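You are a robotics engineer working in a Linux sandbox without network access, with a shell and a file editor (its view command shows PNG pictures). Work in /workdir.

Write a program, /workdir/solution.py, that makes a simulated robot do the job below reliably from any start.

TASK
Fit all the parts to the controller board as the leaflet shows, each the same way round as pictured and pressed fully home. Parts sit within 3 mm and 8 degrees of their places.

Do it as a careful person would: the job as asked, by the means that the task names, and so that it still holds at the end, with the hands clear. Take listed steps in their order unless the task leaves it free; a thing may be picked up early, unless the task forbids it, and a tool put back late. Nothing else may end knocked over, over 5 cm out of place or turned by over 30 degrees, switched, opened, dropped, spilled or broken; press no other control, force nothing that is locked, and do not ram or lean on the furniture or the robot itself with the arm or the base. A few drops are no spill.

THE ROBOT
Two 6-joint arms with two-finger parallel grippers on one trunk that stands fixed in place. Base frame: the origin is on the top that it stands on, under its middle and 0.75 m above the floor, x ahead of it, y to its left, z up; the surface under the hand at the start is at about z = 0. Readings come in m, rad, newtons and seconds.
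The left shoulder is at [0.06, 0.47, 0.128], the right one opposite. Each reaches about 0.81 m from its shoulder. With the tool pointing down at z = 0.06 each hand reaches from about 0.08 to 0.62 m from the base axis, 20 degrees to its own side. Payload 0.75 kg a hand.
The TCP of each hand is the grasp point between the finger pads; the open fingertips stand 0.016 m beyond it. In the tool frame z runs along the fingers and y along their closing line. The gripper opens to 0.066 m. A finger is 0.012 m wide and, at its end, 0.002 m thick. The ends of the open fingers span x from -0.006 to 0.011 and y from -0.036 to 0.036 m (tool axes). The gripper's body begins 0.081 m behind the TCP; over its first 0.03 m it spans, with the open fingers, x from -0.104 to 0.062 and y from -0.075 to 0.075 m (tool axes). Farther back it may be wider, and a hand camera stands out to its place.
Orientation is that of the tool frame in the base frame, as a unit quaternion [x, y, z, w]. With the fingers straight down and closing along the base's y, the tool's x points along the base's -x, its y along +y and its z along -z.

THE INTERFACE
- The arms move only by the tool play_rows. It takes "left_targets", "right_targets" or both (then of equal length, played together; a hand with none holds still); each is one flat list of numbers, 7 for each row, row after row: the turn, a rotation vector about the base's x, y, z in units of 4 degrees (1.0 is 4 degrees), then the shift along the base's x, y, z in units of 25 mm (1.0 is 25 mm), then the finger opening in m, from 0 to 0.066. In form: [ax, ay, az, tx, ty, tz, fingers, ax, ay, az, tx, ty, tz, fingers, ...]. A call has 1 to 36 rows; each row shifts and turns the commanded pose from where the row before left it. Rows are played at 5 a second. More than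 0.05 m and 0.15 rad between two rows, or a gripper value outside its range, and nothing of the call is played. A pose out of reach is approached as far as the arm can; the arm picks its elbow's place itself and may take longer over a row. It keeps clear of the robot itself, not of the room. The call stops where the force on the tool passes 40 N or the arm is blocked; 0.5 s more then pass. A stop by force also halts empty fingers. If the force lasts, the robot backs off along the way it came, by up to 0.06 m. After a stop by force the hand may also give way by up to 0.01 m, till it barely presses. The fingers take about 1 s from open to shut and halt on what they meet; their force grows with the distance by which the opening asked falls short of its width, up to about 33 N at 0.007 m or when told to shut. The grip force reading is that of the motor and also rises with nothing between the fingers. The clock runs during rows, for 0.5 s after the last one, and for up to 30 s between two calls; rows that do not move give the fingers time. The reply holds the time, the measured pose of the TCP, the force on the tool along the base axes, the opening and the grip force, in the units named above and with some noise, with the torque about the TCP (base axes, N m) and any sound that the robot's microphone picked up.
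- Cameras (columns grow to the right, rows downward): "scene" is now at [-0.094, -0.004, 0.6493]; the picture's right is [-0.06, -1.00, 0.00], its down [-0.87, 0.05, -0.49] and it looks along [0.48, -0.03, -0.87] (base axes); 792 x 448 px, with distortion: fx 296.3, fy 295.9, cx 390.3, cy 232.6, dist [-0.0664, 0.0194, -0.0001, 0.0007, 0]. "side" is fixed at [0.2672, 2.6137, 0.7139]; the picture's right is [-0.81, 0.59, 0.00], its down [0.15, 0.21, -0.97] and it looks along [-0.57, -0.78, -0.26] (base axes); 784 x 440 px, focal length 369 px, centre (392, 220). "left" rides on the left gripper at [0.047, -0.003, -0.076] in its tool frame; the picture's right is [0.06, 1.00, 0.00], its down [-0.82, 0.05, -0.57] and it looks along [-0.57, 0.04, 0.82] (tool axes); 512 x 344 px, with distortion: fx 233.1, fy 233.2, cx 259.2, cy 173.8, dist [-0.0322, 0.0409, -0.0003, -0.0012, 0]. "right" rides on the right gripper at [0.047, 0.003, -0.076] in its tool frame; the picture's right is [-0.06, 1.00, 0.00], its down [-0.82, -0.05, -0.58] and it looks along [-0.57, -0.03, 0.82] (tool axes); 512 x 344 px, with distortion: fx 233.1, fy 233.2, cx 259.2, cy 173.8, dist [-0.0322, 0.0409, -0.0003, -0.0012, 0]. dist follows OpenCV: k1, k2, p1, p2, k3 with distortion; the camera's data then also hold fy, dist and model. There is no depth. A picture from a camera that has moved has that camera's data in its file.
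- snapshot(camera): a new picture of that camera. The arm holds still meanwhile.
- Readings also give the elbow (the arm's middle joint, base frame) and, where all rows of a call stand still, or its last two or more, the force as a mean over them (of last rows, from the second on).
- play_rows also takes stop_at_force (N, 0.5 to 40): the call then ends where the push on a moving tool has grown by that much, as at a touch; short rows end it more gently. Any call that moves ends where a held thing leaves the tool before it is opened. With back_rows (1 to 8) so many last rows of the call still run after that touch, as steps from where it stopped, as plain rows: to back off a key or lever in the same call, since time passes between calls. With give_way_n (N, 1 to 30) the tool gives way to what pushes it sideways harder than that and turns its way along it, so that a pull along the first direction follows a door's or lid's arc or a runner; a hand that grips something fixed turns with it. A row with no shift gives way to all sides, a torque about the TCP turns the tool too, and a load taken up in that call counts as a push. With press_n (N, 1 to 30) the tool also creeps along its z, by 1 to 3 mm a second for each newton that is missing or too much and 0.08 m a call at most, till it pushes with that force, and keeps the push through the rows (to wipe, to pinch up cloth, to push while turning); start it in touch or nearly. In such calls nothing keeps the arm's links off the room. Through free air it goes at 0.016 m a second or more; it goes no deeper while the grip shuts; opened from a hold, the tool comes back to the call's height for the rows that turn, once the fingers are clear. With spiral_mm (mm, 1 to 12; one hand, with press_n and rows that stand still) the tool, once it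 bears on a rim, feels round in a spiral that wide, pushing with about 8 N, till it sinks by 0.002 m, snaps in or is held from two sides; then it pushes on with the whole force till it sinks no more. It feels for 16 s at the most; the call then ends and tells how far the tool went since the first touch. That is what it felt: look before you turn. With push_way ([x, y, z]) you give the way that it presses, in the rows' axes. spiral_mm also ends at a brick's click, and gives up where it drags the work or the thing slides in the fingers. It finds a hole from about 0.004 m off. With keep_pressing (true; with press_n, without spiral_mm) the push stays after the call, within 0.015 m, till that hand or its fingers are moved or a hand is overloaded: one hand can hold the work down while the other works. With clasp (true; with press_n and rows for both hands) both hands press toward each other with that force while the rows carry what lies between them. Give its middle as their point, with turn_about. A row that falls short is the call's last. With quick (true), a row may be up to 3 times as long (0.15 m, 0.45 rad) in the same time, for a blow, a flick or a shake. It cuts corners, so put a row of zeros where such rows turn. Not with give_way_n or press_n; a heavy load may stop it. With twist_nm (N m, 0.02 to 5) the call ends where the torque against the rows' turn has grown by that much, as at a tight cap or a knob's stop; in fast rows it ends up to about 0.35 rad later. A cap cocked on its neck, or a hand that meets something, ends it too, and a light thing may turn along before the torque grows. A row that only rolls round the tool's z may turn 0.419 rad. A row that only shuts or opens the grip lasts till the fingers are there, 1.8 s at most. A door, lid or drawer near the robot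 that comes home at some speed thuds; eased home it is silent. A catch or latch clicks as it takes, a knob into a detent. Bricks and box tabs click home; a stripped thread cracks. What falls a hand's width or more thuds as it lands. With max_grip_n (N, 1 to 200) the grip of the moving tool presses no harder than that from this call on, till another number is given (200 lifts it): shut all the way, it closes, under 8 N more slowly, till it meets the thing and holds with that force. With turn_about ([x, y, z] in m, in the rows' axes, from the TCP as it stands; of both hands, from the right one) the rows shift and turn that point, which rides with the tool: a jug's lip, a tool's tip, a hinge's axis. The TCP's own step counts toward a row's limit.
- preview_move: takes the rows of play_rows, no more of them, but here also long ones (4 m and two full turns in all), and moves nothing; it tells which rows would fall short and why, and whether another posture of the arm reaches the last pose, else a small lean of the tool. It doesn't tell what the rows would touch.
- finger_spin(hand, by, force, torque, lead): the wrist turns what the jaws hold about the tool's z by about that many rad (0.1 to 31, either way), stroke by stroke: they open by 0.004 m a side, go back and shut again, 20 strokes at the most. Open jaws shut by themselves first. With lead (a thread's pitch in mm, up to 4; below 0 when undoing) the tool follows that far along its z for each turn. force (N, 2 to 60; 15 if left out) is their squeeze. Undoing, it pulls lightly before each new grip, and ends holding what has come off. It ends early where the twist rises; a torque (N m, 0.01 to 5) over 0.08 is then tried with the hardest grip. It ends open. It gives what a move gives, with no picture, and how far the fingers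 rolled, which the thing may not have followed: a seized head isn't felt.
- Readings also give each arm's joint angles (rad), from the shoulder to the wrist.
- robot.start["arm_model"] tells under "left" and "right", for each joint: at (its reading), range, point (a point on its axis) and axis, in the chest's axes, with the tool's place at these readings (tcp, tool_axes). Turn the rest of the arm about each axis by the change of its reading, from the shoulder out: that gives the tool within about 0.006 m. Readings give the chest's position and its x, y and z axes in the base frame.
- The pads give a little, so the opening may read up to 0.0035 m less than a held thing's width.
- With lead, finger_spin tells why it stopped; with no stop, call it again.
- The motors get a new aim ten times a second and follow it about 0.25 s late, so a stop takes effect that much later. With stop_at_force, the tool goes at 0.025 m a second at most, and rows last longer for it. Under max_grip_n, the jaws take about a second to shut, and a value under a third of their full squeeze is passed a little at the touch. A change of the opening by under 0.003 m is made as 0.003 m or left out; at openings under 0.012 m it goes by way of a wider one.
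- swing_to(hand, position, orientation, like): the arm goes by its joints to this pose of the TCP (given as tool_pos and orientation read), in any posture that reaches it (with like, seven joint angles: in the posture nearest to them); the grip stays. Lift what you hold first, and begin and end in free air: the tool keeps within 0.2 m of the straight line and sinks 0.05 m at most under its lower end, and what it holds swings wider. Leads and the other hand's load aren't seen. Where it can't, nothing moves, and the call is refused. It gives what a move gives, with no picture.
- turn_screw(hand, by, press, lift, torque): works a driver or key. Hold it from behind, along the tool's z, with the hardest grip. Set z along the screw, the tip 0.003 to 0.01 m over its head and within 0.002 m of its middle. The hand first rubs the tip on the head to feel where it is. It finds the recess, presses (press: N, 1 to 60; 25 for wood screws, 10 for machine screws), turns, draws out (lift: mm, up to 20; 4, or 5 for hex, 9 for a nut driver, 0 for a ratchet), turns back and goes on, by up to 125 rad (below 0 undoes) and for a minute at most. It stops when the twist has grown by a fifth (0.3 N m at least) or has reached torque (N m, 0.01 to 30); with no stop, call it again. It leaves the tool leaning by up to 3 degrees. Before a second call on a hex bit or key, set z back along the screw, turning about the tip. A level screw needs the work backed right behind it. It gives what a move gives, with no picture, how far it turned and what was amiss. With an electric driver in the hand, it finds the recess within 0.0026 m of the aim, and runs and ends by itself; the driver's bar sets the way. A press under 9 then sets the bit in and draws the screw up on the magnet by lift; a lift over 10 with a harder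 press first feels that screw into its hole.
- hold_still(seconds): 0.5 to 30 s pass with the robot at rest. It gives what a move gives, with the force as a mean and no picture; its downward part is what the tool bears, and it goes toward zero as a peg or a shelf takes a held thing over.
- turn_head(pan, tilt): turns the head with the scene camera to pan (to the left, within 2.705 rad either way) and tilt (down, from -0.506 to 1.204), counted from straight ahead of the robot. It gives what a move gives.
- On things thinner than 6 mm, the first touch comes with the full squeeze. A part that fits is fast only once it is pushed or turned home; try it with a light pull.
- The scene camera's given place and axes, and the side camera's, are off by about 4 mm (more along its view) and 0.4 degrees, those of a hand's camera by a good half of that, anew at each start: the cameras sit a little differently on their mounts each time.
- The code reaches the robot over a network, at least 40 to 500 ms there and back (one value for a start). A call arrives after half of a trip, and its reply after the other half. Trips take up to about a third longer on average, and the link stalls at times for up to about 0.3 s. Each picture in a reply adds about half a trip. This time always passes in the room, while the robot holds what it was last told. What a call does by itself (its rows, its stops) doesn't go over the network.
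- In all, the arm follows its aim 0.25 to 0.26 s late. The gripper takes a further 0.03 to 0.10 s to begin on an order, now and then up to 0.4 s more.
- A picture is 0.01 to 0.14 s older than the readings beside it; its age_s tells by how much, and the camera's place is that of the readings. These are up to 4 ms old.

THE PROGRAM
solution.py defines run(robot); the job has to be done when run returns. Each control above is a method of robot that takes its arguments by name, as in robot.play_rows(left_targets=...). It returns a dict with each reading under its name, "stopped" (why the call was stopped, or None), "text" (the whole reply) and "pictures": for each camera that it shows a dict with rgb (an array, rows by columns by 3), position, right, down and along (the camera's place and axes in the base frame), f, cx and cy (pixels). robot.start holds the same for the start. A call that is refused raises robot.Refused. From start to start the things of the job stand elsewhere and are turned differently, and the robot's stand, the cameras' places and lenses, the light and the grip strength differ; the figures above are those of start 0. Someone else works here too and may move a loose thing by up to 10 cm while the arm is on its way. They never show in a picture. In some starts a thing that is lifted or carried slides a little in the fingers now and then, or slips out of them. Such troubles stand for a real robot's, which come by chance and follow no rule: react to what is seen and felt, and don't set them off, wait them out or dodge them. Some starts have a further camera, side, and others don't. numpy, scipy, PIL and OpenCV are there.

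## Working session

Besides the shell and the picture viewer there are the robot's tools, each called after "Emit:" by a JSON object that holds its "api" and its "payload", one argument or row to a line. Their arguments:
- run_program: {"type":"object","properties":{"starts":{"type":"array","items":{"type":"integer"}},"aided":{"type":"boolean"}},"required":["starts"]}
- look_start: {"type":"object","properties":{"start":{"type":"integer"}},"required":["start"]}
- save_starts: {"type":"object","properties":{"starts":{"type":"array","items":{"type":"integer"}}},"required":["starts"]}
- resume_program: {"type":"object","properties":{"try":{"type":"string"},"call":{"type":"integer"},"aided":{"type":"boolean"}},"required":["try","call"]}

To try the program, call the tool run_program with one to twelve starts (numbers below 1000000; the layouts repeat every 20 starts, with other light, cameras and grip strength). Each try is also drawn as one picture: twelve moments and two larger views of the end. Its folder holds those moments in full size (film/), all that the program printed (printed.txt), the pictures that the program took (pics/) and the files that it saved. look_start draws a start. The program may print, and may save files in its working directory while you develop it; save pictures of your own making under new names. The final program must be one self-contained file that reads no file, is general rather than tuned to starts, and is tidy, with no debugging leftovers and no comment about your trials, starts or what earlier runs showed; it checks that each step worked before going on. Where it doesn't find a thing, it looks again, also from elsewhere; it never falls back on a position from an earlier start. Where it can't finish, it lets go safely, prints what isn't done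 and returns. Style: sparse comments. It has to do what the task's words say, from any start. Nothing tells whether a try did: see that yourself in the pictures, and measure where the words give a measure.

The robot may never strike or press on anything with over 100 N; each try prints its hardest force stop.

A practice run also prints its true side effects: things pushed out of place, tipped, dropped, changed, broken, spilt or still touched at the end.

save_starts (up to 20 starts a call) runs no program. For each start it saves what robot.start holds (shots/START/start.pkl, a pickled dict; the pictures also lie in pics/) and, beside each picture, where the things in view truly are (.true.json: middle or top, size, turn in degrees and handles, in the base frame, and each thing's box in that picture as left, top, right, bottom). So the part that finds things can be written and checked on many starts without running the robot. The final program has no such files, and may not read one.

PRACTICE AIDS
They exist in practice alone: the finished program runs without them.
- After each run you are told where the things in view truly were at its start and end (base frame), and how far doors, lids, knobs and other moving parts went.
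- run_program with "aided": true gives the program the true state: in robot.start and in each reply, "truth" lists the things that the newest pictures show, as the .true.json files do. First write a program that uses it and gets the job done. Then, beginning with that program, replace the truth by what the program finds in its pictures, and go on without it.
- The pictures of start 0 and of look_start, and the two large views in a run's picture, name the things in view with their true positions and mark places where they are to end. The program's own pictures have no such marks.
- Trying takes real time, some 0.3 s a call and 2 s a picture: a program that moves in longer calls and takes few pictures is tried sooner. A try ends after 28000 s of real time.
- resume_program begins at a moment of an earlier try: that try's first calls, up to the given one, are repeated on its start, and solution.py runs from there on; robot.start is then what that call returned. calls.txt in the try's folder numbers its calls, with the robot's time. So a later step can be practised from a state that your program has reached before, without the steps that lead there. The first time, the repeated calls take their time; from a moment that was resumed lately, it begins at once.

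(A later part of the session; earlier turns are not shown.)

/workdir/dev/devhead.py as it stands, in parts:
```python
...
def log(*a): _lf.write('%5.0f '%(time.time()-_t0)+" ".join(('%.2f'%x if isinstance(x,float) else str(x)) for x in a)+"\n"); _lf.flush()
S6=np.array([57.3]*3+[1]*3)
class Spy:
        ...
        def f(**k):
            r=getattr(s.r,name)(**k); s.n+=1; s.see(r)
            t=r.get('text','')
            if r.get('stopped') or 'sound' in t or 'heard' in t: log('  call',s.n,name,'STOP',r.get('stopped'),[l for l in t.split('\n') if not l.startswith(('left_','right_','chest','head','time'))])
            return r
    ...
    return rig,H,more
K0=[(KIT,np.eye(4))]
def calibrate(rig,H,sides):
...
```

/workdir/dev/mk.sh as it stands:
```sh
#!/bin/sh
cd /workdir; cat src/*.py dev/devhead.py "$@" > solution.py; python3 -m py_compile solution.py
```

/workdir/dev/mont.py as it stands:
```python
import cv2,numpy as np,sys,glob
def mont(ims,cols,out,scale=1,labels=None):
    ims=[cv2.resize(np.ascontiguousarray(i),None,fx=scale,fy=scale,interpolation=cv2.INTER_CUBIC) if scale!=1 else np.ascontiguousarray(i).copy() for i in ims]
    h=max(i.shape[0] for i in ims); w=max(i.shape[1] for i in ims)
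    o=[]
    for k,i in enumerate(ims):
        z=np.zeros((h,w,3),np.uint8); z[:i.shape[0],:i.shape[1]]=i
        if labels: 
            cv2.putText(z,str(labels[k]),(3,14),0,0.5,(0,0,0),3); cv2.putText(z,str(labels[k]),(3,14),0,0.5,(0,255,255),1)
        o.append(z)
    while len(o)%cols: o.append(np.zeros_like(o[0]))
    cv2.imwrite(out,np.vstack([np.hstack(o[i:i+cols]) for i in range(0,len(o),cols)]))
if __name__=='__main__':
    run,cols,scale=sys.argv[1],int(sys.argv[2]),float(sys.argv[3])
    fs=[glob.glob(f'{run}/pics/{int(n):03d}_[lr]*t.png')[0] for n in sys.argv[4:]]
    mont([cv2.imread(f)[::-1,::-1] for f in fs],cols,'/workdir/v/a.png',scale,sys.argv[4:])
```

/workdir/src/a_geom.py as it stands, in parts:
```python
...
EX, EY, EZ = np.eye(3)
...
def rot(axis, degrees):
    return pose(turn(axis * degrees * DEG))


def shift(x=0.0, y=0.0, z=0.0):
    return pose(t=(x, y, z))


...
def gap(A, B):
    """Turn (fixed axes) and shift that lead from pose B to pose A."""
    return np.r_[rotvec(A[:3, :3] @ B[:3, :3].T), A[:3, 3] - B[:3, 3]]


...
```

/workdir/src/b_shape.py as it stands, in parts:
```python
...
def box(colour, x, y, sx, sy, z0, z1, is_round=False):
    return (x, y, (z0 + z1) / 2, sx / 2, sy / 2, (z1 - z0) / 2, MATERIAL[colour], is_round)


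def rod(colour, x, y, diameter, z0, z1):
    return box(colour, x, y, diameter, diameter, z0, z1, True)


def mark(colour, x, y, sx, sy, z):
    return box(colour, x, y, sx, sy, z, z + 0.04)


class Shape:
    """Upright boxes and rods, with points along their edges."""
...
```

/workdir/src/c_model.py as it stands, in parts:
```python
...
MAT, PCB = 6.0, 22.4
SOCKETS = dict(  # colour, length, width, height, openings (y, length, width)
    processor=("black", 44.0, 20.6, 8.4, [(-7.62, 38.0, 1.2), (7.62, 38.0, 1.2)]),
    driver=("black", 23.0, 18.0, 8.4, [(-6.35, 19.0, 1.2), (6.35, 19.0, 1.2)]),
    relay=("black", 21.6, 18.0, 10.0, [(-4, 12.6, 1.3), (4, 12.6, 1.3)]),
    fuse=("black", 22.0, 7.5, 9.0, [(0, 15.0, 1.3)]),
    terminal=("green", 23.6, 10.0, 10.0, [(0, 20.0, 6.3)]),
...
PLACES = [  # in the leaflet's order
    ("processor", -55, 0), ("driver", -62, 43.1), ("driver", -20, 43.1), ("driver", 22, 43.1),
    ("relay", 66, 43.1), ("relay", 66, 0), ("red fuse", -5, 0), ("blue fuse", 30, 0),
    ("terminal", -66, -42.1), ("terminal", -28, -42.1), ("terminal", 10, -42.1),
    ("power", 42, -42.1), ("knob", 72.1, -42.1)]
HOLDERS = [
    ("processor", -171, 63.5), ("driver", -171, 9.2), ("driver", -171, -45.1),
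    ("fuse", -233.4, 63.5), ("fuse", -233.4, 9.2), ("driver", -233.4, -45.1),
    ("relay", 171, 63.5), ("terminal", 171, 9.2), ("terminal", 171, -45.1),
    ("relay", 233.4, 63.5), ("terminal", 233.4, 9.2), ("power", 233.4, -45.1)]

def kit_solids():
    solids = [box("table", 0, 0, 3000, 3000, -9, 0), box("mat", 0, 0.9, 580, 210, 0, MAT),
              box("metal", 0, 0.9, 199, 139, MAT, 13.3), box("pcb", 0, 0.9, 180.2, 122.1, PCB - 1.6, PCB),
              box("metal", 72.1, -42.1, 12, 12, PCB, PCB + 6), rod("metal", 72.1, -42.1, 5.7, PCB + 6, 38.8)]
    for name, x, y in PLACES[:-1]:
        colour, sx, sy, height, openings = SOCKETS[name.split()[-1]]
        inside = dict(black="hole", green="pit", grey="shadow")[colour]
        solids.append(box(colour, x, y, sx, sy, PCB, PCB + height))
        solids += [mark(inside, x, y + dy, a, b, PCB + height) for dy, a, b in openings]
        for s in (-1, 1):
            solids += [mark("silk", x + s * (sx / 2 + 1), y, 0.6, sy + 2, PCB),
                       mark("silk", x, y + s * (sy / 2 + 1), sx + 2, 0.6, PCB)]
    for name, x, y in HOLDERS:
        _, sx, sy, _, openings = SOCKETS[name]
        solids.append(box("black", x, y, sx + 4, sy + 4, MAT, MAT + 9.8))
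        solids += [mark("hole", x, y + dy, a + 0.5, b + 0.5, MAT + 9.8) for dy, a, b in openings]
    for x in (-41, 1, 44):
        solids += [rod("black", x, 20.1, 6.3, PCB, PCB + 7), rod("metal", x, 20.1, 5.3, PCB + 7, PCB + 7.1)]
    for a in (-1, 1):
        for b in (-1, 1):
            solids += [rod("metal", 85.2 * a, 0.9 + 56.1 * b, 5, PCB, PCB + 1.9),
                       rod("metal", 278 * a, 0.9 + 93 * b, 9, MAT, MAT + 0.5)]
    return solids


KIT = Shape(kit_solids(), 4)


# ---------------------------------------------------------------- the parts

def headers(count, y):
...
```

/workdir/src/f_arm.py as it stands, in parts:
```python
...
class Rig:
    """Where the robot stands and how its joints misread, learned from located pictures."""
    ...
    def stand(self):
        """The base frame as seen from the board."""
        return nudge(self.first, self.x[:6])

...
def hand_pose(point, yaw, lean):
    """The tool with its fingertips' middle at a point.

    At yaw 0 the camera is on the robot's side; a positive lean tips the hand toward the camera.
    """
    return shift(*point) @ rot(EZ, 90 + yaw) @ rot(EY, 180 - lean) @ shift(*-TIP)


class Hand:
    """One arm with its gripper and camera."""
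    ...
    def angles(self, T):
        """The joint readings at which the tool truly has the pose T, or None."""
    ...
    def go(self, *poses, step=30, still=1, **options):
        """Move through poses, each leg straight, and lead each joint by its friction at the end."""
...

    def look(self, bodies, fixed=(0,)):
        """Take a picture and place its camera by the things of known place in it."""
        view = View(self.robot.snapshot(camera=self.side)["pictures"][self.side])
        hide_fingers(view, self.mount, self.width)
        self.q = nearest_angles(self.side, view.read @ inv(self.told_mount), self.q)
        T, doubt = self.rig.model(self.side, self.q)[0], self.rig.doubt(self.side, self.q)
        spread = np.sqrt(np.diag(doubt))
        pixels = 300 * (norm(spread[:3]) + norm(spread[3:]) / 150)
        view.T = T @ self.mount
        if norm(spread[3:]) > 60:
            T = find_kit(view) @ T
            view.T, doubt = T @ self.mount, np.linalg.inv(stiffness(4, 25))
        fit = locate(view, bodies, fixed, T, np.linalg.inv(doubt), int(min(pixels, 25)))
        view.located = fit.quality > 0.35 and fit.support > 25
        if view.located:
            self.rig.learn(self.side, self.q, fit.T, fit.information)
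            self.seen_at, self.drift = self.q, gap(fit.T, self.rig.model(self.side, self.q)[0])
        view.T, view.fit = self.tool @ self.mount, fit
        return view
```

Emit:
{"api": "run_program", "payload": {
  "starts": [5],
  "aided": true
}}

```text
start 5: the program ran to its end; ended at 107 s after 91 calls; force stops 0; side effects: cb processor0 is still touched; picture: runs/009_start5/film.png
truly, at the start (base frame, m): processor module middle [0.309, -0.203, 0.014], turned -10.0 degrees; driver module middle [0.419, -0.112, 0.014], turned -68.0 degrees; driver module middle [0.334, 0.059, 0.014], turned -135.0 degrees; driver module middle [0.351, 0.24, 0.012], turned 42.0 degrees; plug-in relay middle [0.303, -0.322, 0.014], turned 30.0 degrees; plug-in relay middle [0.32, -0.262, 0.014], turned 45.0 degrees; blade fuse middle [0.379, 0.249, 0.002], turned -168.0 degrees; blade fuse middle [0.298, 0.259, 0.002], turned 103.0 degrees; terminal plug middle [0.396, -0.375, 0.007], turned 142.0 degrees; terminal plug middle [0.348, -0.332, 0.013], turned 167.0 degrees; terminal plug middle [0.418, -0.235, 0.013], turned -101.0 degrees; power plug middle [0.342, -0.397, 0.006], turned 161.0 degrees; controller board middle [0.325, -0.07, 0.023], turned -90.0 degrees; controller kit board middle [0.325, -0.07, 0.008], turned -90.0 degrees; controller leaflet middle [0.617, -0.066, 0.133], turned -89.0 degrees; test lead middle [0.372, 0.438, 0.009]
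truly, at the end (base frame, m): processor module middle [0.323, -0.005, 0.039], turned -90.0 degrees; driver module middle [0.418, -0.111, 0.014], turned -68.0 degrees; driver module middle [0.333, 0.06, 0.014], turned -135.0 degrees; driver module middle [0.351, 0.24, 0.012], turned 42.0 degrees; plug-in relay middle [0.303, -0.321, 0.014], turned 30.0 degrees; plug-in relay middle [0.319, -0.262, 0.014], turned 45.0 degrees; blade fuse middle [0.379, 0.249, 0.002], turned -168.0 degrees; blade fuse middle [0.298, 0.259, 0.002], turned 103.0 degrees; terminal plug middle [0.347, -0.331, 0.013], turned 167.0 degrees; controller board middle [0.312, -0.07, 0.023], turned -86.0 degrees; controller kit board middle [0.324, -0.069, 0.008], turned -90.0 degrees; test lead middle [0.204, 0.437, 0.009]; test lead middle [0.288, 0.437, 0.009]; test lead middle [0.372, 0.438, 0.009]; turntable kit board middle [0.365, -0.07, -0.207], turned -90.0 degrees; controller leaflet middle [0.617, -0.066, 0.133], turned -89.0 degrees
```

```bash
cd /workdir; cat $(ls -d runs/* | tail -1)/log.txt
```

```text
    5 cal right q 0.58 True [-0.01  0.   -0.   -0.    0.02  0.01] miss [ -2.35   1.05  -0.92 -69.21   3.52  -1.5 ]
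    8 cal right q 0.64 True [0.01 0.01 0.01 0.04 0.   0.06] miss [-0.73  0.64  0.24  0.87  0.58  2.18]
   12 cal right q 0.62 True [ 0.06 -0.02  0.04 -0.12  0.22 -0.34] miss [ 0.74 -1.98  0.77  0.18 -0.8   1.36]
   15 cal right q 0.67 True [ 0.01  0.05 -0.03 -0.23 -0.1  -0.05] miss [-0.87  0.31  0.28  0.35 -0.29  1.58]
   17 cal right q 0.61 True [-0.08  0.02  0.04  0.51  0.13  0.22] miss [-0.28  0.53 -0.09 -1.52 -0.07  4.65]
   17 yaw 170.00
   19 part 0.30 [134.75  -3.82   9.35] [0.19 0.03 0.98]
   22 part 0.25 [134.82  -6.23  11.52] [0.2  0.04 0.98]
   25    servo [ 0.05 -0.3   0.19  0.41  0.44 -0.83]
   25    servo [-0.2  -0.13 -0.2   0.4  -0.86 -1.81]
   26    servo [-0.16 -0.44 -0.01  1.71 -0.34 -1.28]
   28    servo [ 0.24  0.09 -0.12  0.61 -0.32  1.51]
   28    servo [-0.01 -0.14 -0.12  0.68 -0.6  -0.02]
   29    servo [ 0.02 -0.01  0.2  -0.55  0.5  -0.55]
   30 width 17.40 33.10
   31 held 0.07 [ 0.2   2.81 -0.05 -0.6   0.16 -1.35]
   34 held 0.15 [ 0.28  6.33  0.99  1.22  0.48 -1.51] 17.30
   41 hover 30 0.13 0.61 dG [ 0.01  0.2  -0.02 -0.16 -0.01 -0.03] part [-0.28 -0.14  0.09 -1.03 -2.04  7.88]
   45 hover 32 0.12 0.61 dG [ 0.01  0.05  0.   -0.06 -0.01 -0.06] part [-0.07  0.3   0.34 -0.87 -2.07  7.98]
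   48 hover 34 0.09 0.62 dG [-0.   -0.38 -0.01 -0.03 -0.01 -0.13] part [ 0.04 -0.15 -0.25 -0.54 -1.66  8.08]
   51 hover 36 0.12 0.61 dG [ 0.02  0.16 -0.09  0.14 -0.03 -0.19] part [-0.06  0.26  0.22 -1.29  0.61  7.38]
   51 saved 36
   53    servo [ 0.14  0.32  0.29 -2.09 -0.99 -0.36]
   55    servo [ 0.13 -0.01  0.33 -0.7  -0.97 -0.23]
   56    servo [-0.25 -0.26 -0.69  4.16  4.99  0.78]
   58    servo [ 0.28  0.21 -0.47  1.39  5.1   0.86]
   60 try (2.5, 2.5) 5 dG [-0.03  0.38  0.02  0.08 -0.04  0.15] part [ 0.38  0.48 -0.34  3.75  6.39  7.7 ] F [ 6.39 -1.58 14.7 ]
   63 try (2.5, 2.5) 3 dG [-0.   -0.29 -0.05 -0.02 -0.04 -0.06] part [ 0.18 -0.14 -0.3   3.39  6.5   7.14] F [13.25 -4.27 13.8 ]
   66 try (2.5, 2.5) 1 dG [ 0.03  0.13 -0.07 -0.15  0.02 -0.03] part [ 0.36  0.31 -0.22  3.23  6.89  6.45] F [-0.03  4.02 22.5 ]
   70    servo [-0.08 -0.06 -0.26  2.67  2.65 -0.99]
   72    servo [-0.08 -0.23 -0.21  2.5   2.68 -1.06]
   73    servo [-0.05 -0.26 -0.28  2.34  2.62 -1.07]
   74    servo [ 0.21  0.01 -0.21  0.75  2.67 -0.75]
   77 try (0, 2) 5 dG [ 0.04  0.2  -0.01  0.1  -0.02 -0.24] part [ 0.22  0.36 -0.28 -0.06  3.61  6.69] F [2.19 6.28 8.99]
   80 try (0, 2) 3 dG [ 0.01  0.13  0.02  0.07 -0.01 -0.16] part [ 0.27  0.57 -0.28 -0.24  3.6   6.73] F [13.62  0.92 17.29]
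   83 try (0, 2) 1 dG [ 0.04  0.09 -0.05 -0.   -0.   -0.12] part [ 0.38  0.58 -0.22 -0.32  3.61  6.79] F [15.3  -1.   21.69]
   87    servo [ 0.12  0.1  -0.08 -0.54  3.4  -0.77]
   88    servo [ 0.29  0.4  -0.1  -0.48  3.26 -0.71]
   89    servo [ 0.36  0.43 -0.16 -0.65  3.14 -0.6 ]
   91    servo [ 0.36 -0.13  0.04  0.39  1.42 -0.7 ]
   94 try (0, 1.3) 5 dG [ 0.05 -0.01 -0.04  0.56  0.04 -0.21] part [ 0.42 -0.23 -0.37 -0.08  3.57  6.84] F [ 5.63  8.64 21.39]
   97 try (0, 1.3) 3 dG [ 0.05  0.14 -0.1   0.06 -0.   -0.13] part [ 0.24  0.07 -0.26 -0.23  3.69  6.7 ] F [-3.68 14.47 26.29]
  100 try (0, 1.3) 1 dG [ 0.04  0.36 -0.01 -0.22  0.07 -0.26] part [-0.03  1.07 -0.29 -0.33  4.38  4.99] F [-3.46 15.97 29.79]
  104    servo [-0.73 -1.72  1.73  1.74 -9.31 -2.66]
  106    servo [-0.53 -1.45  0.95  1.62 -9.29 -2.64]
  107    servo [-0.46  0.16  0.39 -3.88 -9.59 -2.89]
  109    servo [-0.62  0.08  0.46 -4.08 -9.74 -2.85]
  112 try (0, 0.7) 5 dG [-0.04  0.41 -0.05 -0.37 -0.09 -0.32] part [ -0.55   0.54   0.87  -4.03 -10.22   4.97] F [11.34 -4.86  9.8 ]
  115 try (0, 0.7) 3 dG [ 0.01  0.2  -0.05 -0.15 -0.03 -0.16] part [-0.96  0.08  1.06 -4.05 -9.71  4.85] F [ 17.05 -11.44  18.9 ]
  119 try (0, 0.7) 1 dG [-0.01  0.29 -0.04 -0.27  0.01 -0.14] part [-0.41  0.23  1.23 -4.46 -8.95  3.79] F [ 14.34 -11.79  26.4 ]
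  122    servo [ 0.43 -0.47 -1.01  3.3   7.53  0.78]
  123    servo [ 0.03 -0.1  -0.01 -0.8   0.11 -1.21]
  125    servo [-0.14 -0.3   0.33  0.49 -0.76 -3.05]
  126    servo [-0.17 -0.16  0.14  0.29  0.47 -1.49]
  128 try (0, 0) 5 dG [ 0.04  0.45  0.04 -0.53  0.09 -0.18] part [-0.16  0.51  0.04  0.43 -0.81  4.42] F [-12.38   8.08   1.2 ]
  131 try (0, 0) 3 dG [ 0.02  0.12 -0.03 -0.17  0.03 -0.04] part [-0.24  0.22  0.1   0.32 -0.68  4.46] F [14.9  -7.01  7.2 ]
  134 try (0, 0) 1 dG [-0.02  0.16 -0.03 -0.13 -0.06 -0.03] part [-0.23  0.31  0.26  0.16 -0.46  4.25] F [16.57 -9.64 11.5 ]
```

```bash
cd /workdir; cat > dev/dbg.py <<'E'
import sys,glob,cv2; sys.path.insert(0,'/workdir/dev')
from mont import mont
run=sorted(glob.glob('/workdir/runs/*'+sys.argv[1]+'*'))[-1]; fs=[f for p in sys.argv[3:] for f in sorted(glob.glob(f'{run}/dbg/{p}.jpg'))]
mont([cv2.imread(f) for f in fs],int(sys.argv[2]),'/workdir/v/a.png',1,[f.split('/')[-1][:-4] for f in fs])
E
python3 dev/dbg.py 009 4 part held0 held1 hover3 try0_5 try2_1 try3_5 try4_1
```

```text
(no output)
```

View /workdir/v/a.png

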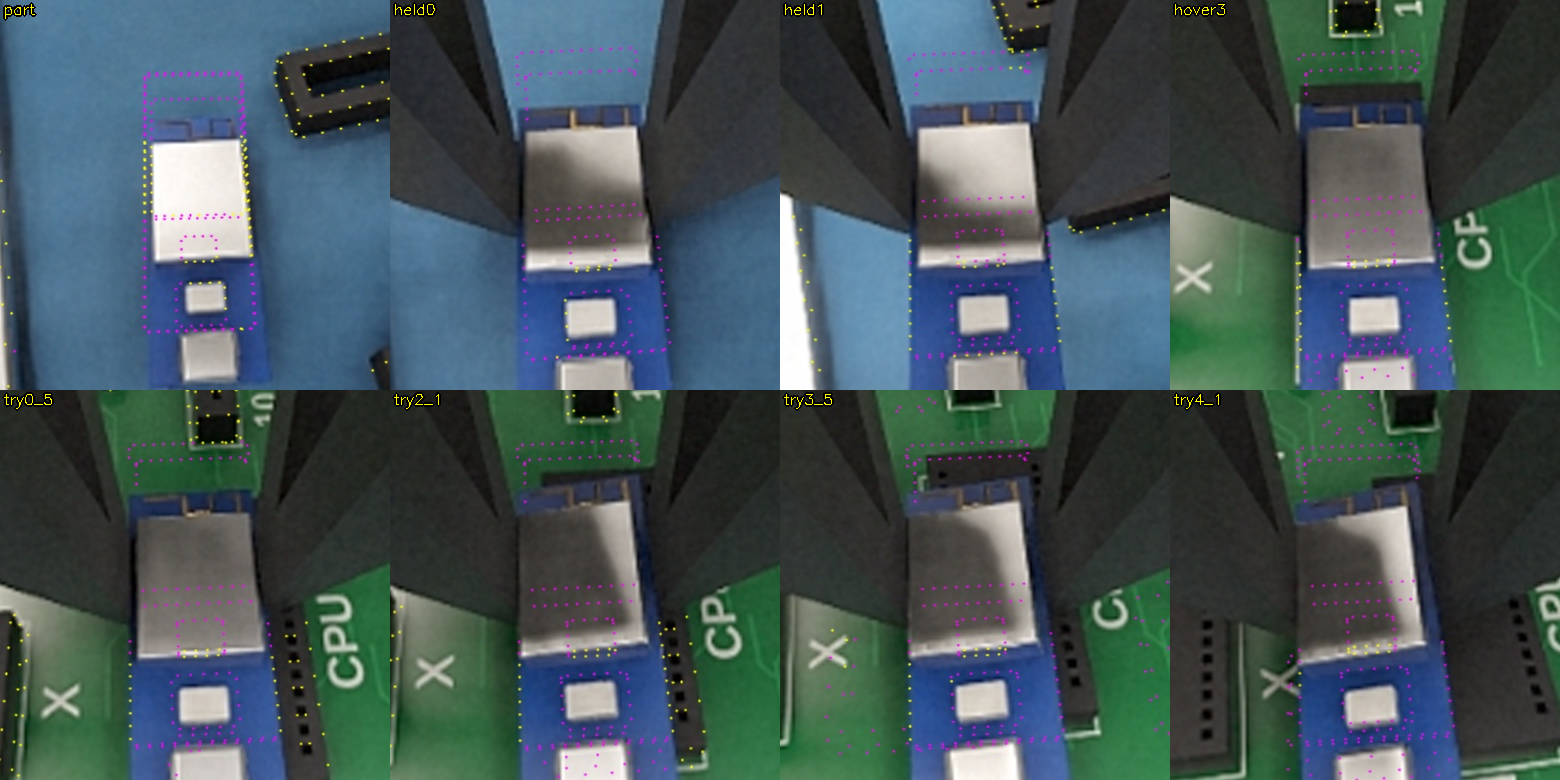

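```bash
cd /workdir; export OMP_NUM_THREADS=1; python3 - <<'E'
s=open('src/c_model.py').read()
a=s.index('def kit_solids'); b=s.index('# ---------------------------------------------------------------- the parts')
s=s[:a]+'''def kit_solids():
    solids = [box("table", 0, 0, 3000, 3000, -9, 0), box("mat", 0, 0.9, 580, 210, 0, MAT)]
    for name, x, y in HOLDERS:
        _, sx, sy, _, openings = SOCKETS[name]
        solids.append(box("black", x, y, sx + 4, sy + 4, MAT, MAT + 9.8))
        solids += [mark("hole", x, y + dy, a + 0.5, b + 0.5, MAT + 9.8) for dy, a, b in openings]
    return solids + [rod("metal", 275 * a, 0.9 + 90 * b, 9, MAT, MAT + 0.5) for a in (-1, 1) for b in (-1, 1)]


def board_solids():
    solids = [box("metal", 0, 0.9, 199, 139, MAT, 13.3), box("pcb", 0, 0.9, 180.2, 122.1, PCB - 1.6, PCB),
              box("metal", 72.1, -42.1, 12, 12, PCB, PCB + 6), rod("metal", 72.1, -42.1, 5.7, PCB + 6, 38.8)]
    for name, x, y in PLACES[:-1]:
        colour, sx, sy, height, openings = SOCKETS[name.split()[-1]]
        inside = dict(black="hole", green="pit", grey="shadow")[colour]
        solids.append(box(colour, x, y, sx, sy, PCB, PCB + height))
        if name not in ("processor", "driver"):
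            solids += [mark(inside, x, y + dy, a, b, PCB + height) for dy, a, b in openings]
        for s in (-1, 1):
            solids += [mark("silk", x + s * (sx / 2 + 1), y, 0.6, sy + 2, PCB),
                       mark("silk", x, y + s * (sy / 2 + 1), sx + 2, 0.6, PCB)]
    for x in (-41, 1, 44):
        solids += [rod("black", x, 20.1, 6.3, PCB, PCB + 7), rod("metal", x, 20.1, 5.3, PCB + 7, PCB + 7.1)]
    return solids + [rod("metal", 85.2 * a, 0.9 + 56.1 * b, 5, PCB, PCB + 1.9) for a in (-1, 1) for b in (-1, 1)]


KIT, BOARD = Shape(kit_solids(), 4), Shape(board_solids(), 4)


'''+s[b:]
open('src/c_model.py','w').write(s)
s=open('dev/devhead.py').read()
s=s.replace("K0=[(KIT,np.eye(4))]","K0=[(KIT,np.eye(4)),(BOARD,np.eye(4))]")
open('dev/devhead.py','w').write(s)
s=open('src/f_arm.py').read()
s=s.replace("fixed=(0,)","fixed=(0, 1)")
open('src/f_arm.py','w').write(s)
E
cat > dev/exp_survey.py <<'E'
SURVEY=[((40,-10,190),0,-15),((50,30,120),35,-12),((60,-30,110),-50,10),((30,-120,90),15,25),((150,-60,110),-20,-20),((170,60,120),0,-15),((280,70,120),-15,-12),((290,-20,120),10,-20),((260,-110,100),45,5),((200,-30,100),-70,15)]
def run(robot):
    robot=Spy(robot); rig=Rig(); H={s:Hand(robot,rig,s) for s in('left','right')}; out=[]
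    park=lambda s: rig.stand@shift(200,340*s,170)@rot(EY,180)
    H['left'].go(park(1),step=45)
    for side,s in(('right',1),('left',-1)):
        h=H[side]
        for (x,y,z),yaw,lean in SURVEY:
            T=hand_pose((x*s,y,z),yaw*s,lean); q=h.angles(T)
            if q is None: log('unreachable',x,y,z); continue
            h.go(T,step=45); v=h.look(K0); log(side,'q %.2f sup %.0f'%(v.fit.quality,v.fit.support),v.located,h.drift*S6,'miss',gap(h.tool,T)*S6,q)
            out.append((side,robot.last['pictures'][side],v.T,h.mount,h.width,h.q,v.located,robot.now))
        if s==1: h.go(park(-1),step=45)
    pickle.dump((out,rig.__dict__),open('survey.pkl','wb'))
E
dev/mk.sh dev/exp_survey.py
```

```text
(no output)
```

Emit:
{"api": "run_program", "payload": {
  "starts": [0,1,2,3,4,8,9,10],
  "aided": true
}}

```text
start 0: the program ran to its end; ended at 69 s after 38 calls; force stops 0; side effects: none; picture: runs/010_start0/film.png
truly, at the start (base frame, m): processor module middle [0.275, 0.251, 0.008], turned 58.0 degrees; driver module middle [0.391, -0.205, 0.014], turned -174.0 degrees; driver module middle [0.364, 0.235, 0.012], turned 78.0 degrees; driver module middle [0.45, 0.158, 0.012], turned 78.0 degrees; plug-in relay middle [0.331, -0.193, 0.014], turned -53.0 degrees; plug-in relay middle [0.399, -0.328, 0.014], turned -55.0 degrees; blade fuse middle [0.312, 0.172, 0.008], turned -61.0 degrees; blade fuse middle [0.316, 0.076, 0.008], turned -145.0 degrees; terminal plug middle [0.343, -0.39, 0.007], turned -67.0 degrees; terminal plug middle [0.398, -0.374, 0.007], turned -156.0 degrees; terminal plug middle [0.316, -0.268, 0.013], turned -36.0 degrees; power plug middle [0.391, -0.268, 0.012], turned -21.0 degrees; speed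 knob middle [0.225, -0.216, 0.014], turned 58.0 degrees; controller board middle [0.325, -0.07, 0.023], turned -90.0 degrees; controller leaflet middle [0.579, -0.153, 0.133], turned -99.0 degrees; controller kit board middle [0.325, -0.07, 0.008], turned -90.0 degrees
truly, at the end (base frame, m): processor module middle [0.275, 0.251, 0.008], turned 58.0 degrees; driver module middle [0.391, -0.205, 0.014], turned -174.0 degrees; driver module middle [0.364, 0.235, 0.012], turned 78.0 degrees; driver module middle [0.45, 0.158, 0.012], turned 78.0 degrees; plug-in relay middle [0.331, -0.193, 0.014], turned -53.0 degrees; plug-in relay middle [0.399, -0.328, 0.014], turned -55.0 degrees; blade fuse middle [0.312, 0.172, 0.008], turned -61.0 degrees; blade fuse middle [0.316, 0.076, 0.008], turned -145.0 degrees; terminal plug middle [0.343, -0.39, 0.007], turned -67.0 degrees; terminal plug middle [0.398, -0.374, 0.007], turned -156.0 degrees; terminal plug middle [0.316, -0.268, 0.013], turned -36.0 degrees; power plug middle [0.391, -0.268, 0.012], turned -21.0 degrees; speed knob middle [0.225, -0.216, 0.014], turned 58.0 degrees; controller board middle [0.325, -0.07, 0.023], turned -90.0 degrees; controller kit board middle [0.325, -0.07, 0.008], turned -90.0 degrees; test lead middle [0.288, 0.437, 0.009]

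start 1: the program ran to its end; ended at 80 s after 38 calls; force stops 0; side effects: none; picture: runs/010_start1/film.png
truly, at the start (base frame, m): processor module middle [0.407, 0.166, 0.014], turned -83.0 degrees; driver module middle [0.321, 0.124, 0.014], turned 90.0 degrees; driver module middle [0.349, -0.22, 0.014], turned -119.0 degrees; driver module middle [0.347, 0.192, 0.014], turned -102.0 degrees; plug-in relay middle [0.42, -0.065, 0.014], turned 157.0 degrees; plug-in relay middle [0.283, -0.353, 0.014], turned -1.0 degrees; blade fuse middle [0.352, 0.232, 0.002], turned 164.0 degrees; blade fuse middle [0.414, 0.226, 0.005], turned -166.0 degrees; terminal plug middle [0.422, -0.18, 0.013], turned -138.0 degrees; terminal plug middle [0.279, -0.194, 0.013], turned 62.0 degrees; terminal plug middle [0.301, -0.386, 0.007], turned -5.0 degrees; power plug middle [0.393, -0.377, 0.006], turned 153.0 degrees; speed knob middle [0.221, -0.195, 0.014], turned -123.0 degrees; controller board middle [0.325, -0.07, 0.023], turned -90.0 degrees; controller kit board middle [0.325, -0.07, 0.008], turned -90.0 degrees; controller leaflet middle [0.593, -0.167, 0.133], turned -94.0 degrees
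truly, at the end (base frame, m): processor module middle [0.407, 0.166, 0.014], turned -83.0 degrees; driver module middle [0.321, 0.124, 0.014], turned 90.0 degrees; driver module middle [0.349, -0.22, 0.014], turned -119.0 degrees; driver module middle [0.347, 0.192, 0.014], turned -102.0 degrees; plug-in relay middle [0.42, -0.065, 0.014], turned 157.0 degrees; plug-in relay middle [0.283, -0.353, 0.014], turned -1.0 degrees; blade fuse middle [0.352, 0.232, 0.002], turned 164.0 degrees; blade fuse middle [0.414, 0.226, 0.005], turned -166.0 degrees; terminal plug middle [0.422, -0.18, 0.013], turned -138.0 degrees; terminal plug middle [0.279, -0.194, 0.013], turned 62.0 degrees; terminal plug middle [0.301, -0.386, 0.007], turned -5.0 degrees; power plug middle [0.393, -0.377, 0.006], turned 153.0 degrees; speed knob middle [0.221, -0.195, 0.014], turned -123.0 degrees; controller board middle [0.325, -0.07, 0.023], turned -90.0 degrees; controller kit board middle [0.325, -0.07, 0.008], turned -90.0 degrees; test lead middle [0.288, 0.437, 0.009]

start 2: the program ran to its end; ended at 63 s after 38 calls; force stops 0; side effects: none; picture: runs/010_start2/film.png
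truly, at the start (base frame, m): processor module middle [0.346, 0.26, 0.008], turned 118.0 degrees; driver module middle [0.426, 0.07, 0.014], turned 163.0 degrees; driver module middle [0.276, 0.255, 0.008], turned 42.0 degrees; driver module middle [0.453, -0.049, 0.012], turned 96.0 degrees; plug-in relay middle [0.335, 0.068, 0.014], turned 24.0 degrees; plug-in relay middle [0.279, -0.212, 0.014], turned 103.0 degrees; blade fuse middle [0.31, 0.238, 0.002], turned -52.0 degrees; blade fuse middle [0.405, 0.206, 0.008], turned 108.0 degrees; terminal plug middle [0.302, -0.331, 0.013], turned 1.0 degrees; terminal plug middle [0.423, -0.239, 0.013], turned 104.0 degrees; terminal plug middle [0.364, -0.242, 0.013], turned 9.0 degrees; power plug middle [0.39, -0.201, 0.012], turned 163.0 degrees; speed knob middle [0.244, -0.248, 0.014], turned 104.0 degrees; controller board middle [0.325, -0.07, 0.023], turned -90.0 degrees; controller kit board middle [0.325, -0.07, 0.008], turned -90.0 degrees; controller leaflet middle [0.556, -0.064, 0.133], turned -91.0 degrees
truly, at the end (base frame, m): processor module middle [0.346, 0.26, 0.008], turned 118.0 degrees; driver module middle [0.426, 0.07, 0.014], turned 163.0 degrees; driver module middle [0.276, 0.255, 0.008], turned 42.0 degrees; driver module middle [0.453, -0.049, 0.012], turned 96.0 degrees; plug-in relay middle [0.335, 0.068, 0.014], turned 24.0 degrees; plug-in relay middle [0.279, -0.212, 0.014], turned 103.0 degrees; blade fuse middle [0.31, 0.238, 0.002], turned -52.0 degrees; blade fuse middle [0.405, 0.206, 0.008], turned 108.0 degrees; terminal plug middle [0.302, -0.331, 0.013], turned 1.0 degrees; terminal plug middle [0.423, -0.239, 0.013], turned 104.0 degrees; terminal plug middle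 [0.364, -0.242, 0.013], turned 9.0 degrees; power plug middle [0.39, -0.201, 0.012], turned 163.0 degrees; speed knob middle [0.244, -0.248, 0.014], turned 104.0 degrees; controller board middle [0.325, -0.07, 0.023], turned -90.0 degrees; controller kit board middle [0.325, -0.07, 0.008], turned -90.0 degrees; controller leaflet middle [0.556, -0.064, 0.133], turned -91.0 degrees

start 3: the program ran to its end; ended at 76 s after 40 calls; force stops 0; side effects: none; picture: runs/010_start3/film.png
truly, at the start (base frame, m): processor module middle [0.374, 0.343, 0.008], turned 58.0 degrees; driver module middle [0.345, 0.164, 0.014], turned -113.0 degrees; driver module middle [0.314, 0.364, 0.012], turned -149.0 degrees; driver module middle [0.423, 0.352, 0.01], turned 120.0 degrees; plug-in relay middle [0.397, -0.104, 0.014], turned 39.0 degrees; plug-in relay middle [0.419, 0.102, 0.014], turned 17.0 degrees; blade fuse middle [0.304, 0.2, 0.008], turned 66.0 degrees; blade fuse middle [0.417, 0.257, 0.008], turned 56.0 degrees; terminal plug middle [0.409, -0.182, 0.013], turned -78.0 degrees; terminal plug middle [0.398, -0.296, 0.007], turned 178.0 degrees; terminal plug middle [0.314, -0.104, 0.013], turned 77.0 degrees; power plug middle [0.416, -0.248, 0.012], turned 52.0 degrees; speed knob middle [0.223, 0.137, 0.014], turned -88.0 degrees; controller board middle [0.325, 0.03, 0.023], turned -90.0 degrees; controller kit board middle [0.325, 0.03, 0.008], turned -90.0 degrees; controller leaflet middle [0.586, -0.035, 0.133], turned -88.0 degrees
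truly, at the end (base frame, m): processor module middle [0.374, 0.343, 0.008], turned 58.0 degrees; driver module middle [0.345, 0.164, 0.014], turned -113.0 degrees; driver module middle [0.314, 0.364, 0.012], turned -149.0 degrees; driver module middle [0.423, 0.352, 0.01], turned 120.0 degrees; plug-in relay middle [0.397, -0.104, 0.014], turned 39.0 degrees; plug-in relay middle [0.419, 0.102, 0.014], turned 17.0 degrees; blade fuse middle [0.304, 0.2, 0.008], turned 66.0 degrees; blade fuse middle [0.417, 0.257, 0.008], turned 56.0 degrees; terminal plug middle [0.409, -0.182, 0.013], turned -78.0 degrees; terminal plug middle [0.398, -0.296, 0.007], turned 178.0 degrees; terminal plug middle [0.314, -0.104, 0.013], turned 77.0 degrees; power plug middle [0.416, -0.248, 0.012], turned 52.0 degrees; speed knob middle [0.223, 0.137, 0.014], turned -88.0 degrees; controller board middle [0.325, 0.03, 0.023], turned -90.0 degrees; controller kit board middle [0.325, 0.03, 0.008], turned -90.0 degrees; shirt tub middle [0.355, -0.505, 0.04], turned 180.0 degrees

start 4: the program ran to its end; ended at 80 s after 38 calls; force stops 0; side effects: none; picture: runs/010_start4/film.png
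truly, at the start (base frame, m): processor module middle [0.42, 0.129, 0.014], turned -91.0 degrees; driver module middle [0.372, 0.141, 0.014], turned 4.0 degrees; driver module middle [0.346, 0.061, 0.014], turned 106.0 degrees; driver module middle [0.296, 0.271, 0.012], turned -127.0 degrees; plug-in relay middle [0.378, -0.197, 0.014], turned -74.0 degrees; plug-in relay middle [0.423, -0.129, 0.014], turned 4.0 degrees; blade fuse middle [0.277, 0.052, 0.008], turned -15.0 degrees; blade fuse middle [0.28, 0.213, 0.008], turned 112.0 degrees; terminal plug middle [0.298, -0.289, 0.013], turned -164.0 degrees; terminal plug middle [0.412, -0.378, 0.007], turned 101.0 degrees; terminal plug middle [0.358, -0.276, 0.013], turned 80.0 degrees; power plug middle [0.333, -0.332, 0.012], turned -14.0 degrees; controller board middle [0.325, -0.07, 0.023], turned -90.0 degrees; controller kit board middle [0.325, -0.07, 0.008], turned -90.0 degrees; controller leaflet middle [0.609, -0.159, 0.133], turned -87.0 degrees; test lead middle [0.372, 0.437, 0.009]
truly, at the end (base frame, m): processor module middle [0.42, 0.129, 0.014], turned -91.0 degrees; driver module middle [0.372, 0.141, 0.014], turned 4.0 degrees; driver module middle [0.296, 0.271, 0.012], turned -127.0 degrees; plug-in relay middle [0.378, -0.197, 0.014], turned -74.0 degrees; plug-in relay middle [0.423, -0.129, 0.014], turned 4.0 degrees; blade fuse middle [0.28, 0.213, 0.008], turned 112.0 degrees; terminal plug middle [0.298, -0.289, 0.013], turned -164.0 degrees; terminal plug middle [0.412, -0.378, 0.007], turned 101.0 degrees; terminal plug middle [0.358, -0.276, 0.013], turned 80.0 degrees; power plug middle [0.333, -0.332, 0.012], turned -14.0 degrees; speed knob middle [0.209, -0.188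, 0.008], turned -172.0 degrees; controller board middle [0.325, -0.07, 0.023], turned -90.0 degrees; controller kit board middle [0.325, -0.07, 0.008], turned -90.0 degrees; test lead middle [0.288, 0.437, 0.009]; test lead middle [0.372, 0.437, 0.009]; test lead middle [0.204, 0.437, 0.009]

start 8: the program ran to its end; ended at 65 s after 38 calls; force stops 0; side effects: none; picture: runs/010_start8/film.png
truly, at the start (base frame, m): processor module middle [0.389, 0.258, 0.008], turned 170.0 degrees; driver module middle [0.337, 0.067, 0.014], turned -141.0 degrees; driver module middle [0.42, 0.038, 0.014], turned 10.0 degrees; driver module middle [0.311, 0.231, 0.01], turned -55.0 degrees; plug-in relay middle [0.389, -0.271, 0.014], turned 136.0 degrees; plug-in relay middle [0.394, -0.353, 0.014], turned 25.0 degrees; blade fuse middle [0.313, 0.123, 0.008], turned 116.0 degrees; blade fuse middle [0.382, 0.059, 0.008], turned -70.0 degrees; terminal plug middle [0.304, -0.275, 0.013], turned 149.0 degrees; terminal plug middle [0.283, -0.392, 0.007], turned -25.0 degrees; terminal plug middle [0.311, -0.21, 0.013], turned -132.0 degrees; power plug middle [0.289, -0.334, 0.012], turned 80.0 degrees; speed knob middle [0.226, -0.011, 0.014], turned 54.0 degrees; controller board middle [0.325, -0.07, 0.023], turned -90.0 degrees; controller kit board middle [0.325, -0.07, 0.008], turned -90.0 degrees; controller leaflet middle [0.584, -0.071, 0.133], turned -101.0 degrees
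truly, at the end (base frame, m): processor module middle [0.389, 0.258, 0.008], turned 170.0 degrees; driver module middle [0.337, 0.067, 0.014], turned -141.0 degrees; driver module middle [0.42, 0.038, 0.014], turned 10.0 degrees; driver module middle [0.311, 0.231, 0.01], turned -55.0 degrees; plug-in relay middle [0.389, -0.271, 0.014], turned 136.0 degrees; plug-in relay middle [0.394, -0.353, 0.014], turned 25.0 degrees; blade fuse middle [0.313, 0.123, 0.008], turned 116.0 degrees; blade fuse middle [0.382, 0.059, 0.008], turned -70.0 degrees; terminal plug middle [0.304, -0.275, 0.013], turned 149.0 degrees; terminal plug middle [0.283, -0.392, 0.007], turned -25.0 degrees; terminal plug middle [0.311, -0.21, 0.013], turned -132.0 degrees; power plug middle [0.289, -0.334, 0.012], turned 80.0 degrees; speed knob middle [0.226, -0.011, 0.014], turned 54.0 degrees; controller board middle [0.325, -0.07, 0.023], turned -90.0 degrees; controller kit board middle [0.325, -0.07, 0.008], turned -90.0 degrees; test lead middle [0.288, 0.437, 0.009]

start 9: the program ran to its end; ended at 89 s after 40 calls; force stops 0; side effects: none; picture: runs/010_start9/film.png
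truly, at the start (base frame, m): processor module middle [0.326, 0.295, 0.016], turned -64.0 degrees; driver module middle [0.327, 0.229, 0.014], turned 94.0 degrees; driver module middle [0.347, 0.356, 0.012], turned -83.0 degrees; driver module middle [0.371, 0.157, 0.014], turned 162.0 degrees; plug-in relay middle [0.419, -0.12, 0.014], turned -70.0 degrees; plug-in relay middle [0.317, -0.25, 0.014], turned -150.0 degrees; blade fuse middle [0.42, 0.364, 0.002], turned -36.0 degrees; terminal plug middle [0.311, -0.305, 0.007], turned -130.0 degrees; terminal plug middle [0.409, -0.296, 0.007], turned -88.0 degrees; terminal plug middle [0.423, 0.15, 0.013], turned 54.0 degrees; power plug middle [0.353, -0.093, 0.012], turned -19.0 degrees; controller board middle [0.325, 0.03, 0.023], turned -90.0 degrees; controller kit board middle [0.325, 0.03, 0.008], turned -90.0 degrees; controller leaflet middle [0.599, 0.101, 0.133], turned -86.0 degrees; test lead middle [0.372, 0.537, 0.009]; test lead middle [0.288, 0.537, 0.009]
truly, at the end (base frame, m): processor module middle [0.326, 0.295, 0.016], turned -64.0 degrees; driver module middle [0.327, 0.229, 0.014], turned 94.0 degrees; driver module middle [0.347, 0.356, 0.012], turned -83.0 degrees; plug-in relay middle [0.419, -0.12, 0.014], turned -70.0 degrees; plug-in relay middle [0.317, -0.25, 0.014], turned -150.0 degrees; blade fuse middle [0.282, 0.237, 0.008], turned -11.0 degrees; blade fuse middle [0.42, 0.364, 0.002], turned -36.0 degrees; terminal plug middle [0.311, -0.305, 0.007], turned -130.0 degrees; terminal plug middle [0.409, -0.296, 0.007], turned -88.0 degrees; speed knob middle [0.236, -0.125, 0.014], turned -83.0 degrees; controller board middle [0.325, 0.03, 0.023], turned -90.0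 degrees; controller kit board middle [0.325, 0.03, 0.008], turned -90.0 degrees; shirt tub middle [0.355, -0.505, 0.04], turned 180.0 degrees; orange t-shirt middle [0.365, -0.514, 0.039], its own corners (two of the hem, then the upper outer ends) [[0.37, -0.433, 0.006], [0.388, -0.509, 0.005], [0.267, -0.53, 0.005], [0.438, -0.453, 0.007]], the middle of its top edge [0.312, -0.606, 0.006], 17% lying open; test lead middle [0.288, 0.537, 0.009]; controller leaflet middle [0.599, 0.101, 0.133], turned -86.0 degrees
truly, parts that move: brown mailer front wall turns from 90 (shut) to 0 (open) degrees: 0 at the start, 0 to 0 on the way, 0 at the end

start 10: the program ran to its end; ended at 75 s after 38 calls; force stops 0; side effects: none; picture: runs/010_start10/film.png
truly, at the start (base frame, m): processor module middle [0.314, 0.063, 0.014], turned -5.0 degrees; driver module middle [0.386, 0.25, 0.01], turned 138.0 degrees; driver module middle [0.279, 0.1, 0.022], turned -90.0 degrees; driver module middle [0.332, 0.251, 0.012], turned 117.0 degrees; plug-in relay middle [0.271, -0.331, 0.014], turned -7.0 degrees; plug-in relay middle [0.344, -0.27, 0.014], turned -175.0 degrees; blade fuse middle [0.356, 0.051, 0.008], turned 103.0 degrees; blade fuse middle [0.375, 0.15, 0.008], turned -99.0 degrees; terminal plug middle [0.354, -0.339, 0.013], turned -13.0 degrees; terminal plug middle [0.385, -0.208, 0.013], turned 4.0 degrees; terminal plug middle [0.299, -0.284, 0.013], turned 36.0 degrees; power plug middle [0.403, -0.384, 0.006], turned -95.0 degrees; controller board middle [0.325, -0.07, 0.023], turned -90.0 degrees; controller kit board middle [0.325, -0.07, 0.008], turned -90.0 degrees; controller leaflet middle [0.59, -0.088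, 0.133], turned -88.0 degrees; test lead middle [0.288, 0.437, 0.009]
truly, at the end (base frame, m): processor module middle [0.314, 0.063, 0.014], turned -5.0 degrees; driver module middle [0.386, 0.25, 0.01], turned 138.0 degrees; driver module middle [0.279, 0.1, 0.022], turned -90.0 degrees; driver module middle [0.332, 0.251, 0.012], turned 117.0 degrees; plug-in relay middle [0.271, -0.331, 0.014], turned -7.0 degrees; plug-in relay middle [0.344, -0.27, 0.014], turned -175.0 degrees; blade fuse middle [0.375, 0.15, 0.008], turned -99.0 degrees; terminal plug middle [0.354, -0.339, 0.013], turned -13.0 degrees; terminal plug middle [0.385, -0.208, 0.013], turned 4.0 degrees; terminal plug middle [0.299, -0.284, 0.013], turned 36.0 degrees; power plug middle [0.403, -0.384, 0.006], turned -95.0 degrees; speed knob middle [0.222, -0.175, 0.014], turned -70.0 degrees; controller board middle [0.325, -0.07, 0.023], turned -90.0 degrees; controller kit board middle [0.325, -0.07, 0.008], turned -90.0 degrees; test lead middle [0.288, 0.437, 0.009]; test lead middle [0.372, 0.437, 0.009]
```

```bash
cd /workdir; cut -c1-150 runs/010_start0/log.txt; grep -c False runs/010*/log.txt; grep -h unreach runs/010*/log.txt; head -qn1 runs/010*/log.txt | cut -c1-130
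```

```text
    7 right q 0.60 sup 419 True [ 0.01  0.   -0.   -0.   -0.01 -0.  ] miss [  1.02  -0.56   1.33 -76.31   6.46  -4.23] [0.93 0.76 0.49 0.23 2.04 1.02]
   11 right q 0.68 sup 474 True [-0.01 -0.04  0.02 -0.03 -0.03 -0.03] miss [ -1.53  -1.3    0.42   4.1   -5.65 -11.57] [0.84 0.53 1.14 0.07 1.69 0.27]
   16 right q 0.64 sup 449 True [ 0.06 -0.03  0.    0.02 -0.33  0.11] miss [ 0.75 -2.49  0.49  1.78 -0.98 -1.24] [ 1.04  0.26  1.58 -0.15  1.37  1.99]
   20 right q 0.57 sup 401 True [ 0.05  0.06 -0.05 -0.04 -0.45 -0.04] miss [-0.96  0.24  0.32 -0.3  -1.87  3.12] [ 1.39  0.09  1.95 -0.47  0.98  1.43]
   24 right q 0.65 sup 446 True [-0.02  0.07  0.03  0.69 -0.16  0.1 ] miss [ 0.18  0.48 -0.82  1.79 -0.92  3.95] [0.67 0.07 1.89 0.32 1.39 0.97]
   26 right q 0.64 sup 382 True [-0.02 -0.05  0.05  0.21  0.38  0.28] miss [-0.75  0.15 -0.16 -0.3  -1.69 -0.67] [0.53 0.34 1.45 0.15 1.59 0.56]
   29 right q 0.41 sup 68 True [-0.13 -0.08 -0.05  0.43  0.44 -0.19] miss [-0.15 -0.14 -0.04  1.76 -0.22 -0.18] [0.27 0.17 1.69 0.13 1.48 0.55]
   31 right q 0.46 sup 132 True [-0.08  0.13 -0.    0.78  0.22  0.21] miss [-0.15  0.61 -0.12  3.41  0.19  3.09] [0.36 0.01 1.92 0.09 1.56 0.21]
   34 right q 0.56 sup 387 True [-0.04  0.11 -0.03  0.55 -0.49  0.15] miss [ 0.17  0.33  0.39  2.51 -2.59  4.87] [ 0.72 -0.48  2.42  0.02  1.13 -0.02]
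   41 right q 0.59 sup 177 True [ 0.03  0.05 -0.07  0.72 -0.5  -0.35] miss [-0.09 -1.75  0.55 -0.9   1.4   0.53] [ 0.84 -0.01  1.99 -0.22  1.3   2.19]
   46 unreachable 40 -10 190
   46 unreachable 50 30 120
   51 left q 0.65 sup 455 True [-0.    0.01  0.01  0.04  0.    0.01] miss [  0.45   1.22   2.35  -1.12   2.46 -10.77] [-1.17  0.78  0.72  0.16  1.72 -
   56 left q 0.57 sup 399 True [ 0.   -0.01  0.07 -0.07 -1.08 -0.11] miss [-1.39  0.   -0.38 -2.54 -2.32 -2.07] [-1.45  0.51  1.31  0.43  1.18 -1.28]
   60 left q 0.62 sup 435 True [-0.15 -0.08  0.03 -0.14  0.42  0.31] miss [ 0.1  -0.07  0.55  0.06  2.38  1.99] [-0.92  0.38  1.43 -0.34  1.45 -1.15]
   63 left q 0.62 sup 341 True [-0.13 -0.05 -0.05 -0.14  0.57  0.19] miss [-0.97 -0.05  0.24 -2.06  1.57 -0.99] [-0.77  0.67  0.89 -0.18  1.77 -0.73]
   64 left q 0.56 sup 93 True [ 0.03 -0.01  0.1   0.12  0.48 -1.25] miss [-0.22  0.37  0.18 -1.86  0.76 -2.05] [-0.58  0.36  1.41 -0.15  1.52 -0.77]
   67 left q 0.52 sup 172 True [-0.2  -0.02  0.04 -1.12  0.02  0.67] miss [-0.78 -0.51  0.19 -1.15  1.02  4.62] [-0.69  0.24  1.62 -0.17  1.6  -0.44]
   70 left q 0.50 sup 348 True [-0.02  0.03  0.01 -0.7  -0.78  0.23] miss [-0.2  -0.08 -0.54 -1.15 -1.11  3.12] [-1.09 -0.09  2.07  0.04  1.09 -0.26]
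   76 left q 0.56 sup 174 True [ 0.02 -0.11 -0.02 -0.77 -0.06  0.05] miss [ 0.32  1.93 -0.14 -2.2  -3.77 -0.08] [-1.07  0.34  1.5   0.2   1.48 -2.28]
runs/010_start0/log.txt:0
runs/010_start1/log.txt:0
runs/010_start10/log.txt:0
runs/010_start2/log.txt:0
runs/010_start3/log.txt:0
runs/010_start4/log.txt:0
runs/010_start8/log.txt:0
runs/010_start9/log.txt:0
   46 unreachable 40 -10 190
   46 unreachable 50 30 120
   48 unreachable 40 -10 190
   48 unreachable 50 30 120
   46 unreachable 40 -10 190
   46 unreachable 50 30 120
   40 unreachable 40 -10 190
   40 unreachable 50 30 120
    6 unreachable 50 30 120
   47 unreachable 40 -10 190
   47 unreachable 50 30 120
   41 unreachable 40 -10 190
   41 unreachable 50 30 120
    7 unreachable 50 30 120
    7 right q 0.60 sup 419 True [ 0.01  0.   -0.   -0.   -0.01 -0.  ] miss [  1.02  -0.56   1.33 -76.31   6.46  -4.23] [0.93 0.76 
    5 right q 0.60 sup 417 True [ 0.01  0.   -0.   -0.   -0.02 -0.01] miss [  2.28   0.31  -0.5  -82.06   2.36  -5.59] [0.93 0.76 
    6 right q 0.61 sup 427 True [ 0.   -0.01 -0.   -0.   -0.    0.01] miss [  0.27  -2.93   1.3  -65.89  11.65  -7.6 ] [0.93 0.76 
    5 right q 0.61 sup 428 True [-0.01  0.   -0.   -0.    0.01  0.  ] miss [ -0.81   0.63   0.25 -72.56   3.95  -2.92] [0.93 0.76 
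    6 right q 0.64 sup 440 True [-0.02  0.01  0.    0.    0.02  0.  ] miss [-3.42  2.81  1.86 34.87  5.2   4.38] [0.93 0.76 0.49 0
    7 right q 0.58 sup 411 True [ 0.02 -0.   -0.   -0.   -0.02 -0.  ] miss [  2.91  -1.49  -1.53 -76.36   3.44  -8.36] [0.93 0.76 
    6 right q 0.63 sup 444 True [ 0.01 -0.   -0.   -0.   -0.02 -0.  ] miss [  2.16  -1.47  -1.06 -76.01   4.54  -6.93] [0.93 0.76 
    7 right q 0.62 sup 434 True [-0.01  0.01  0.    0.    0.01 -0.01] miss [-1.58  2.13  1.95 29.58  2.58 -1.76] [0.93 0.76 0.49 0
```

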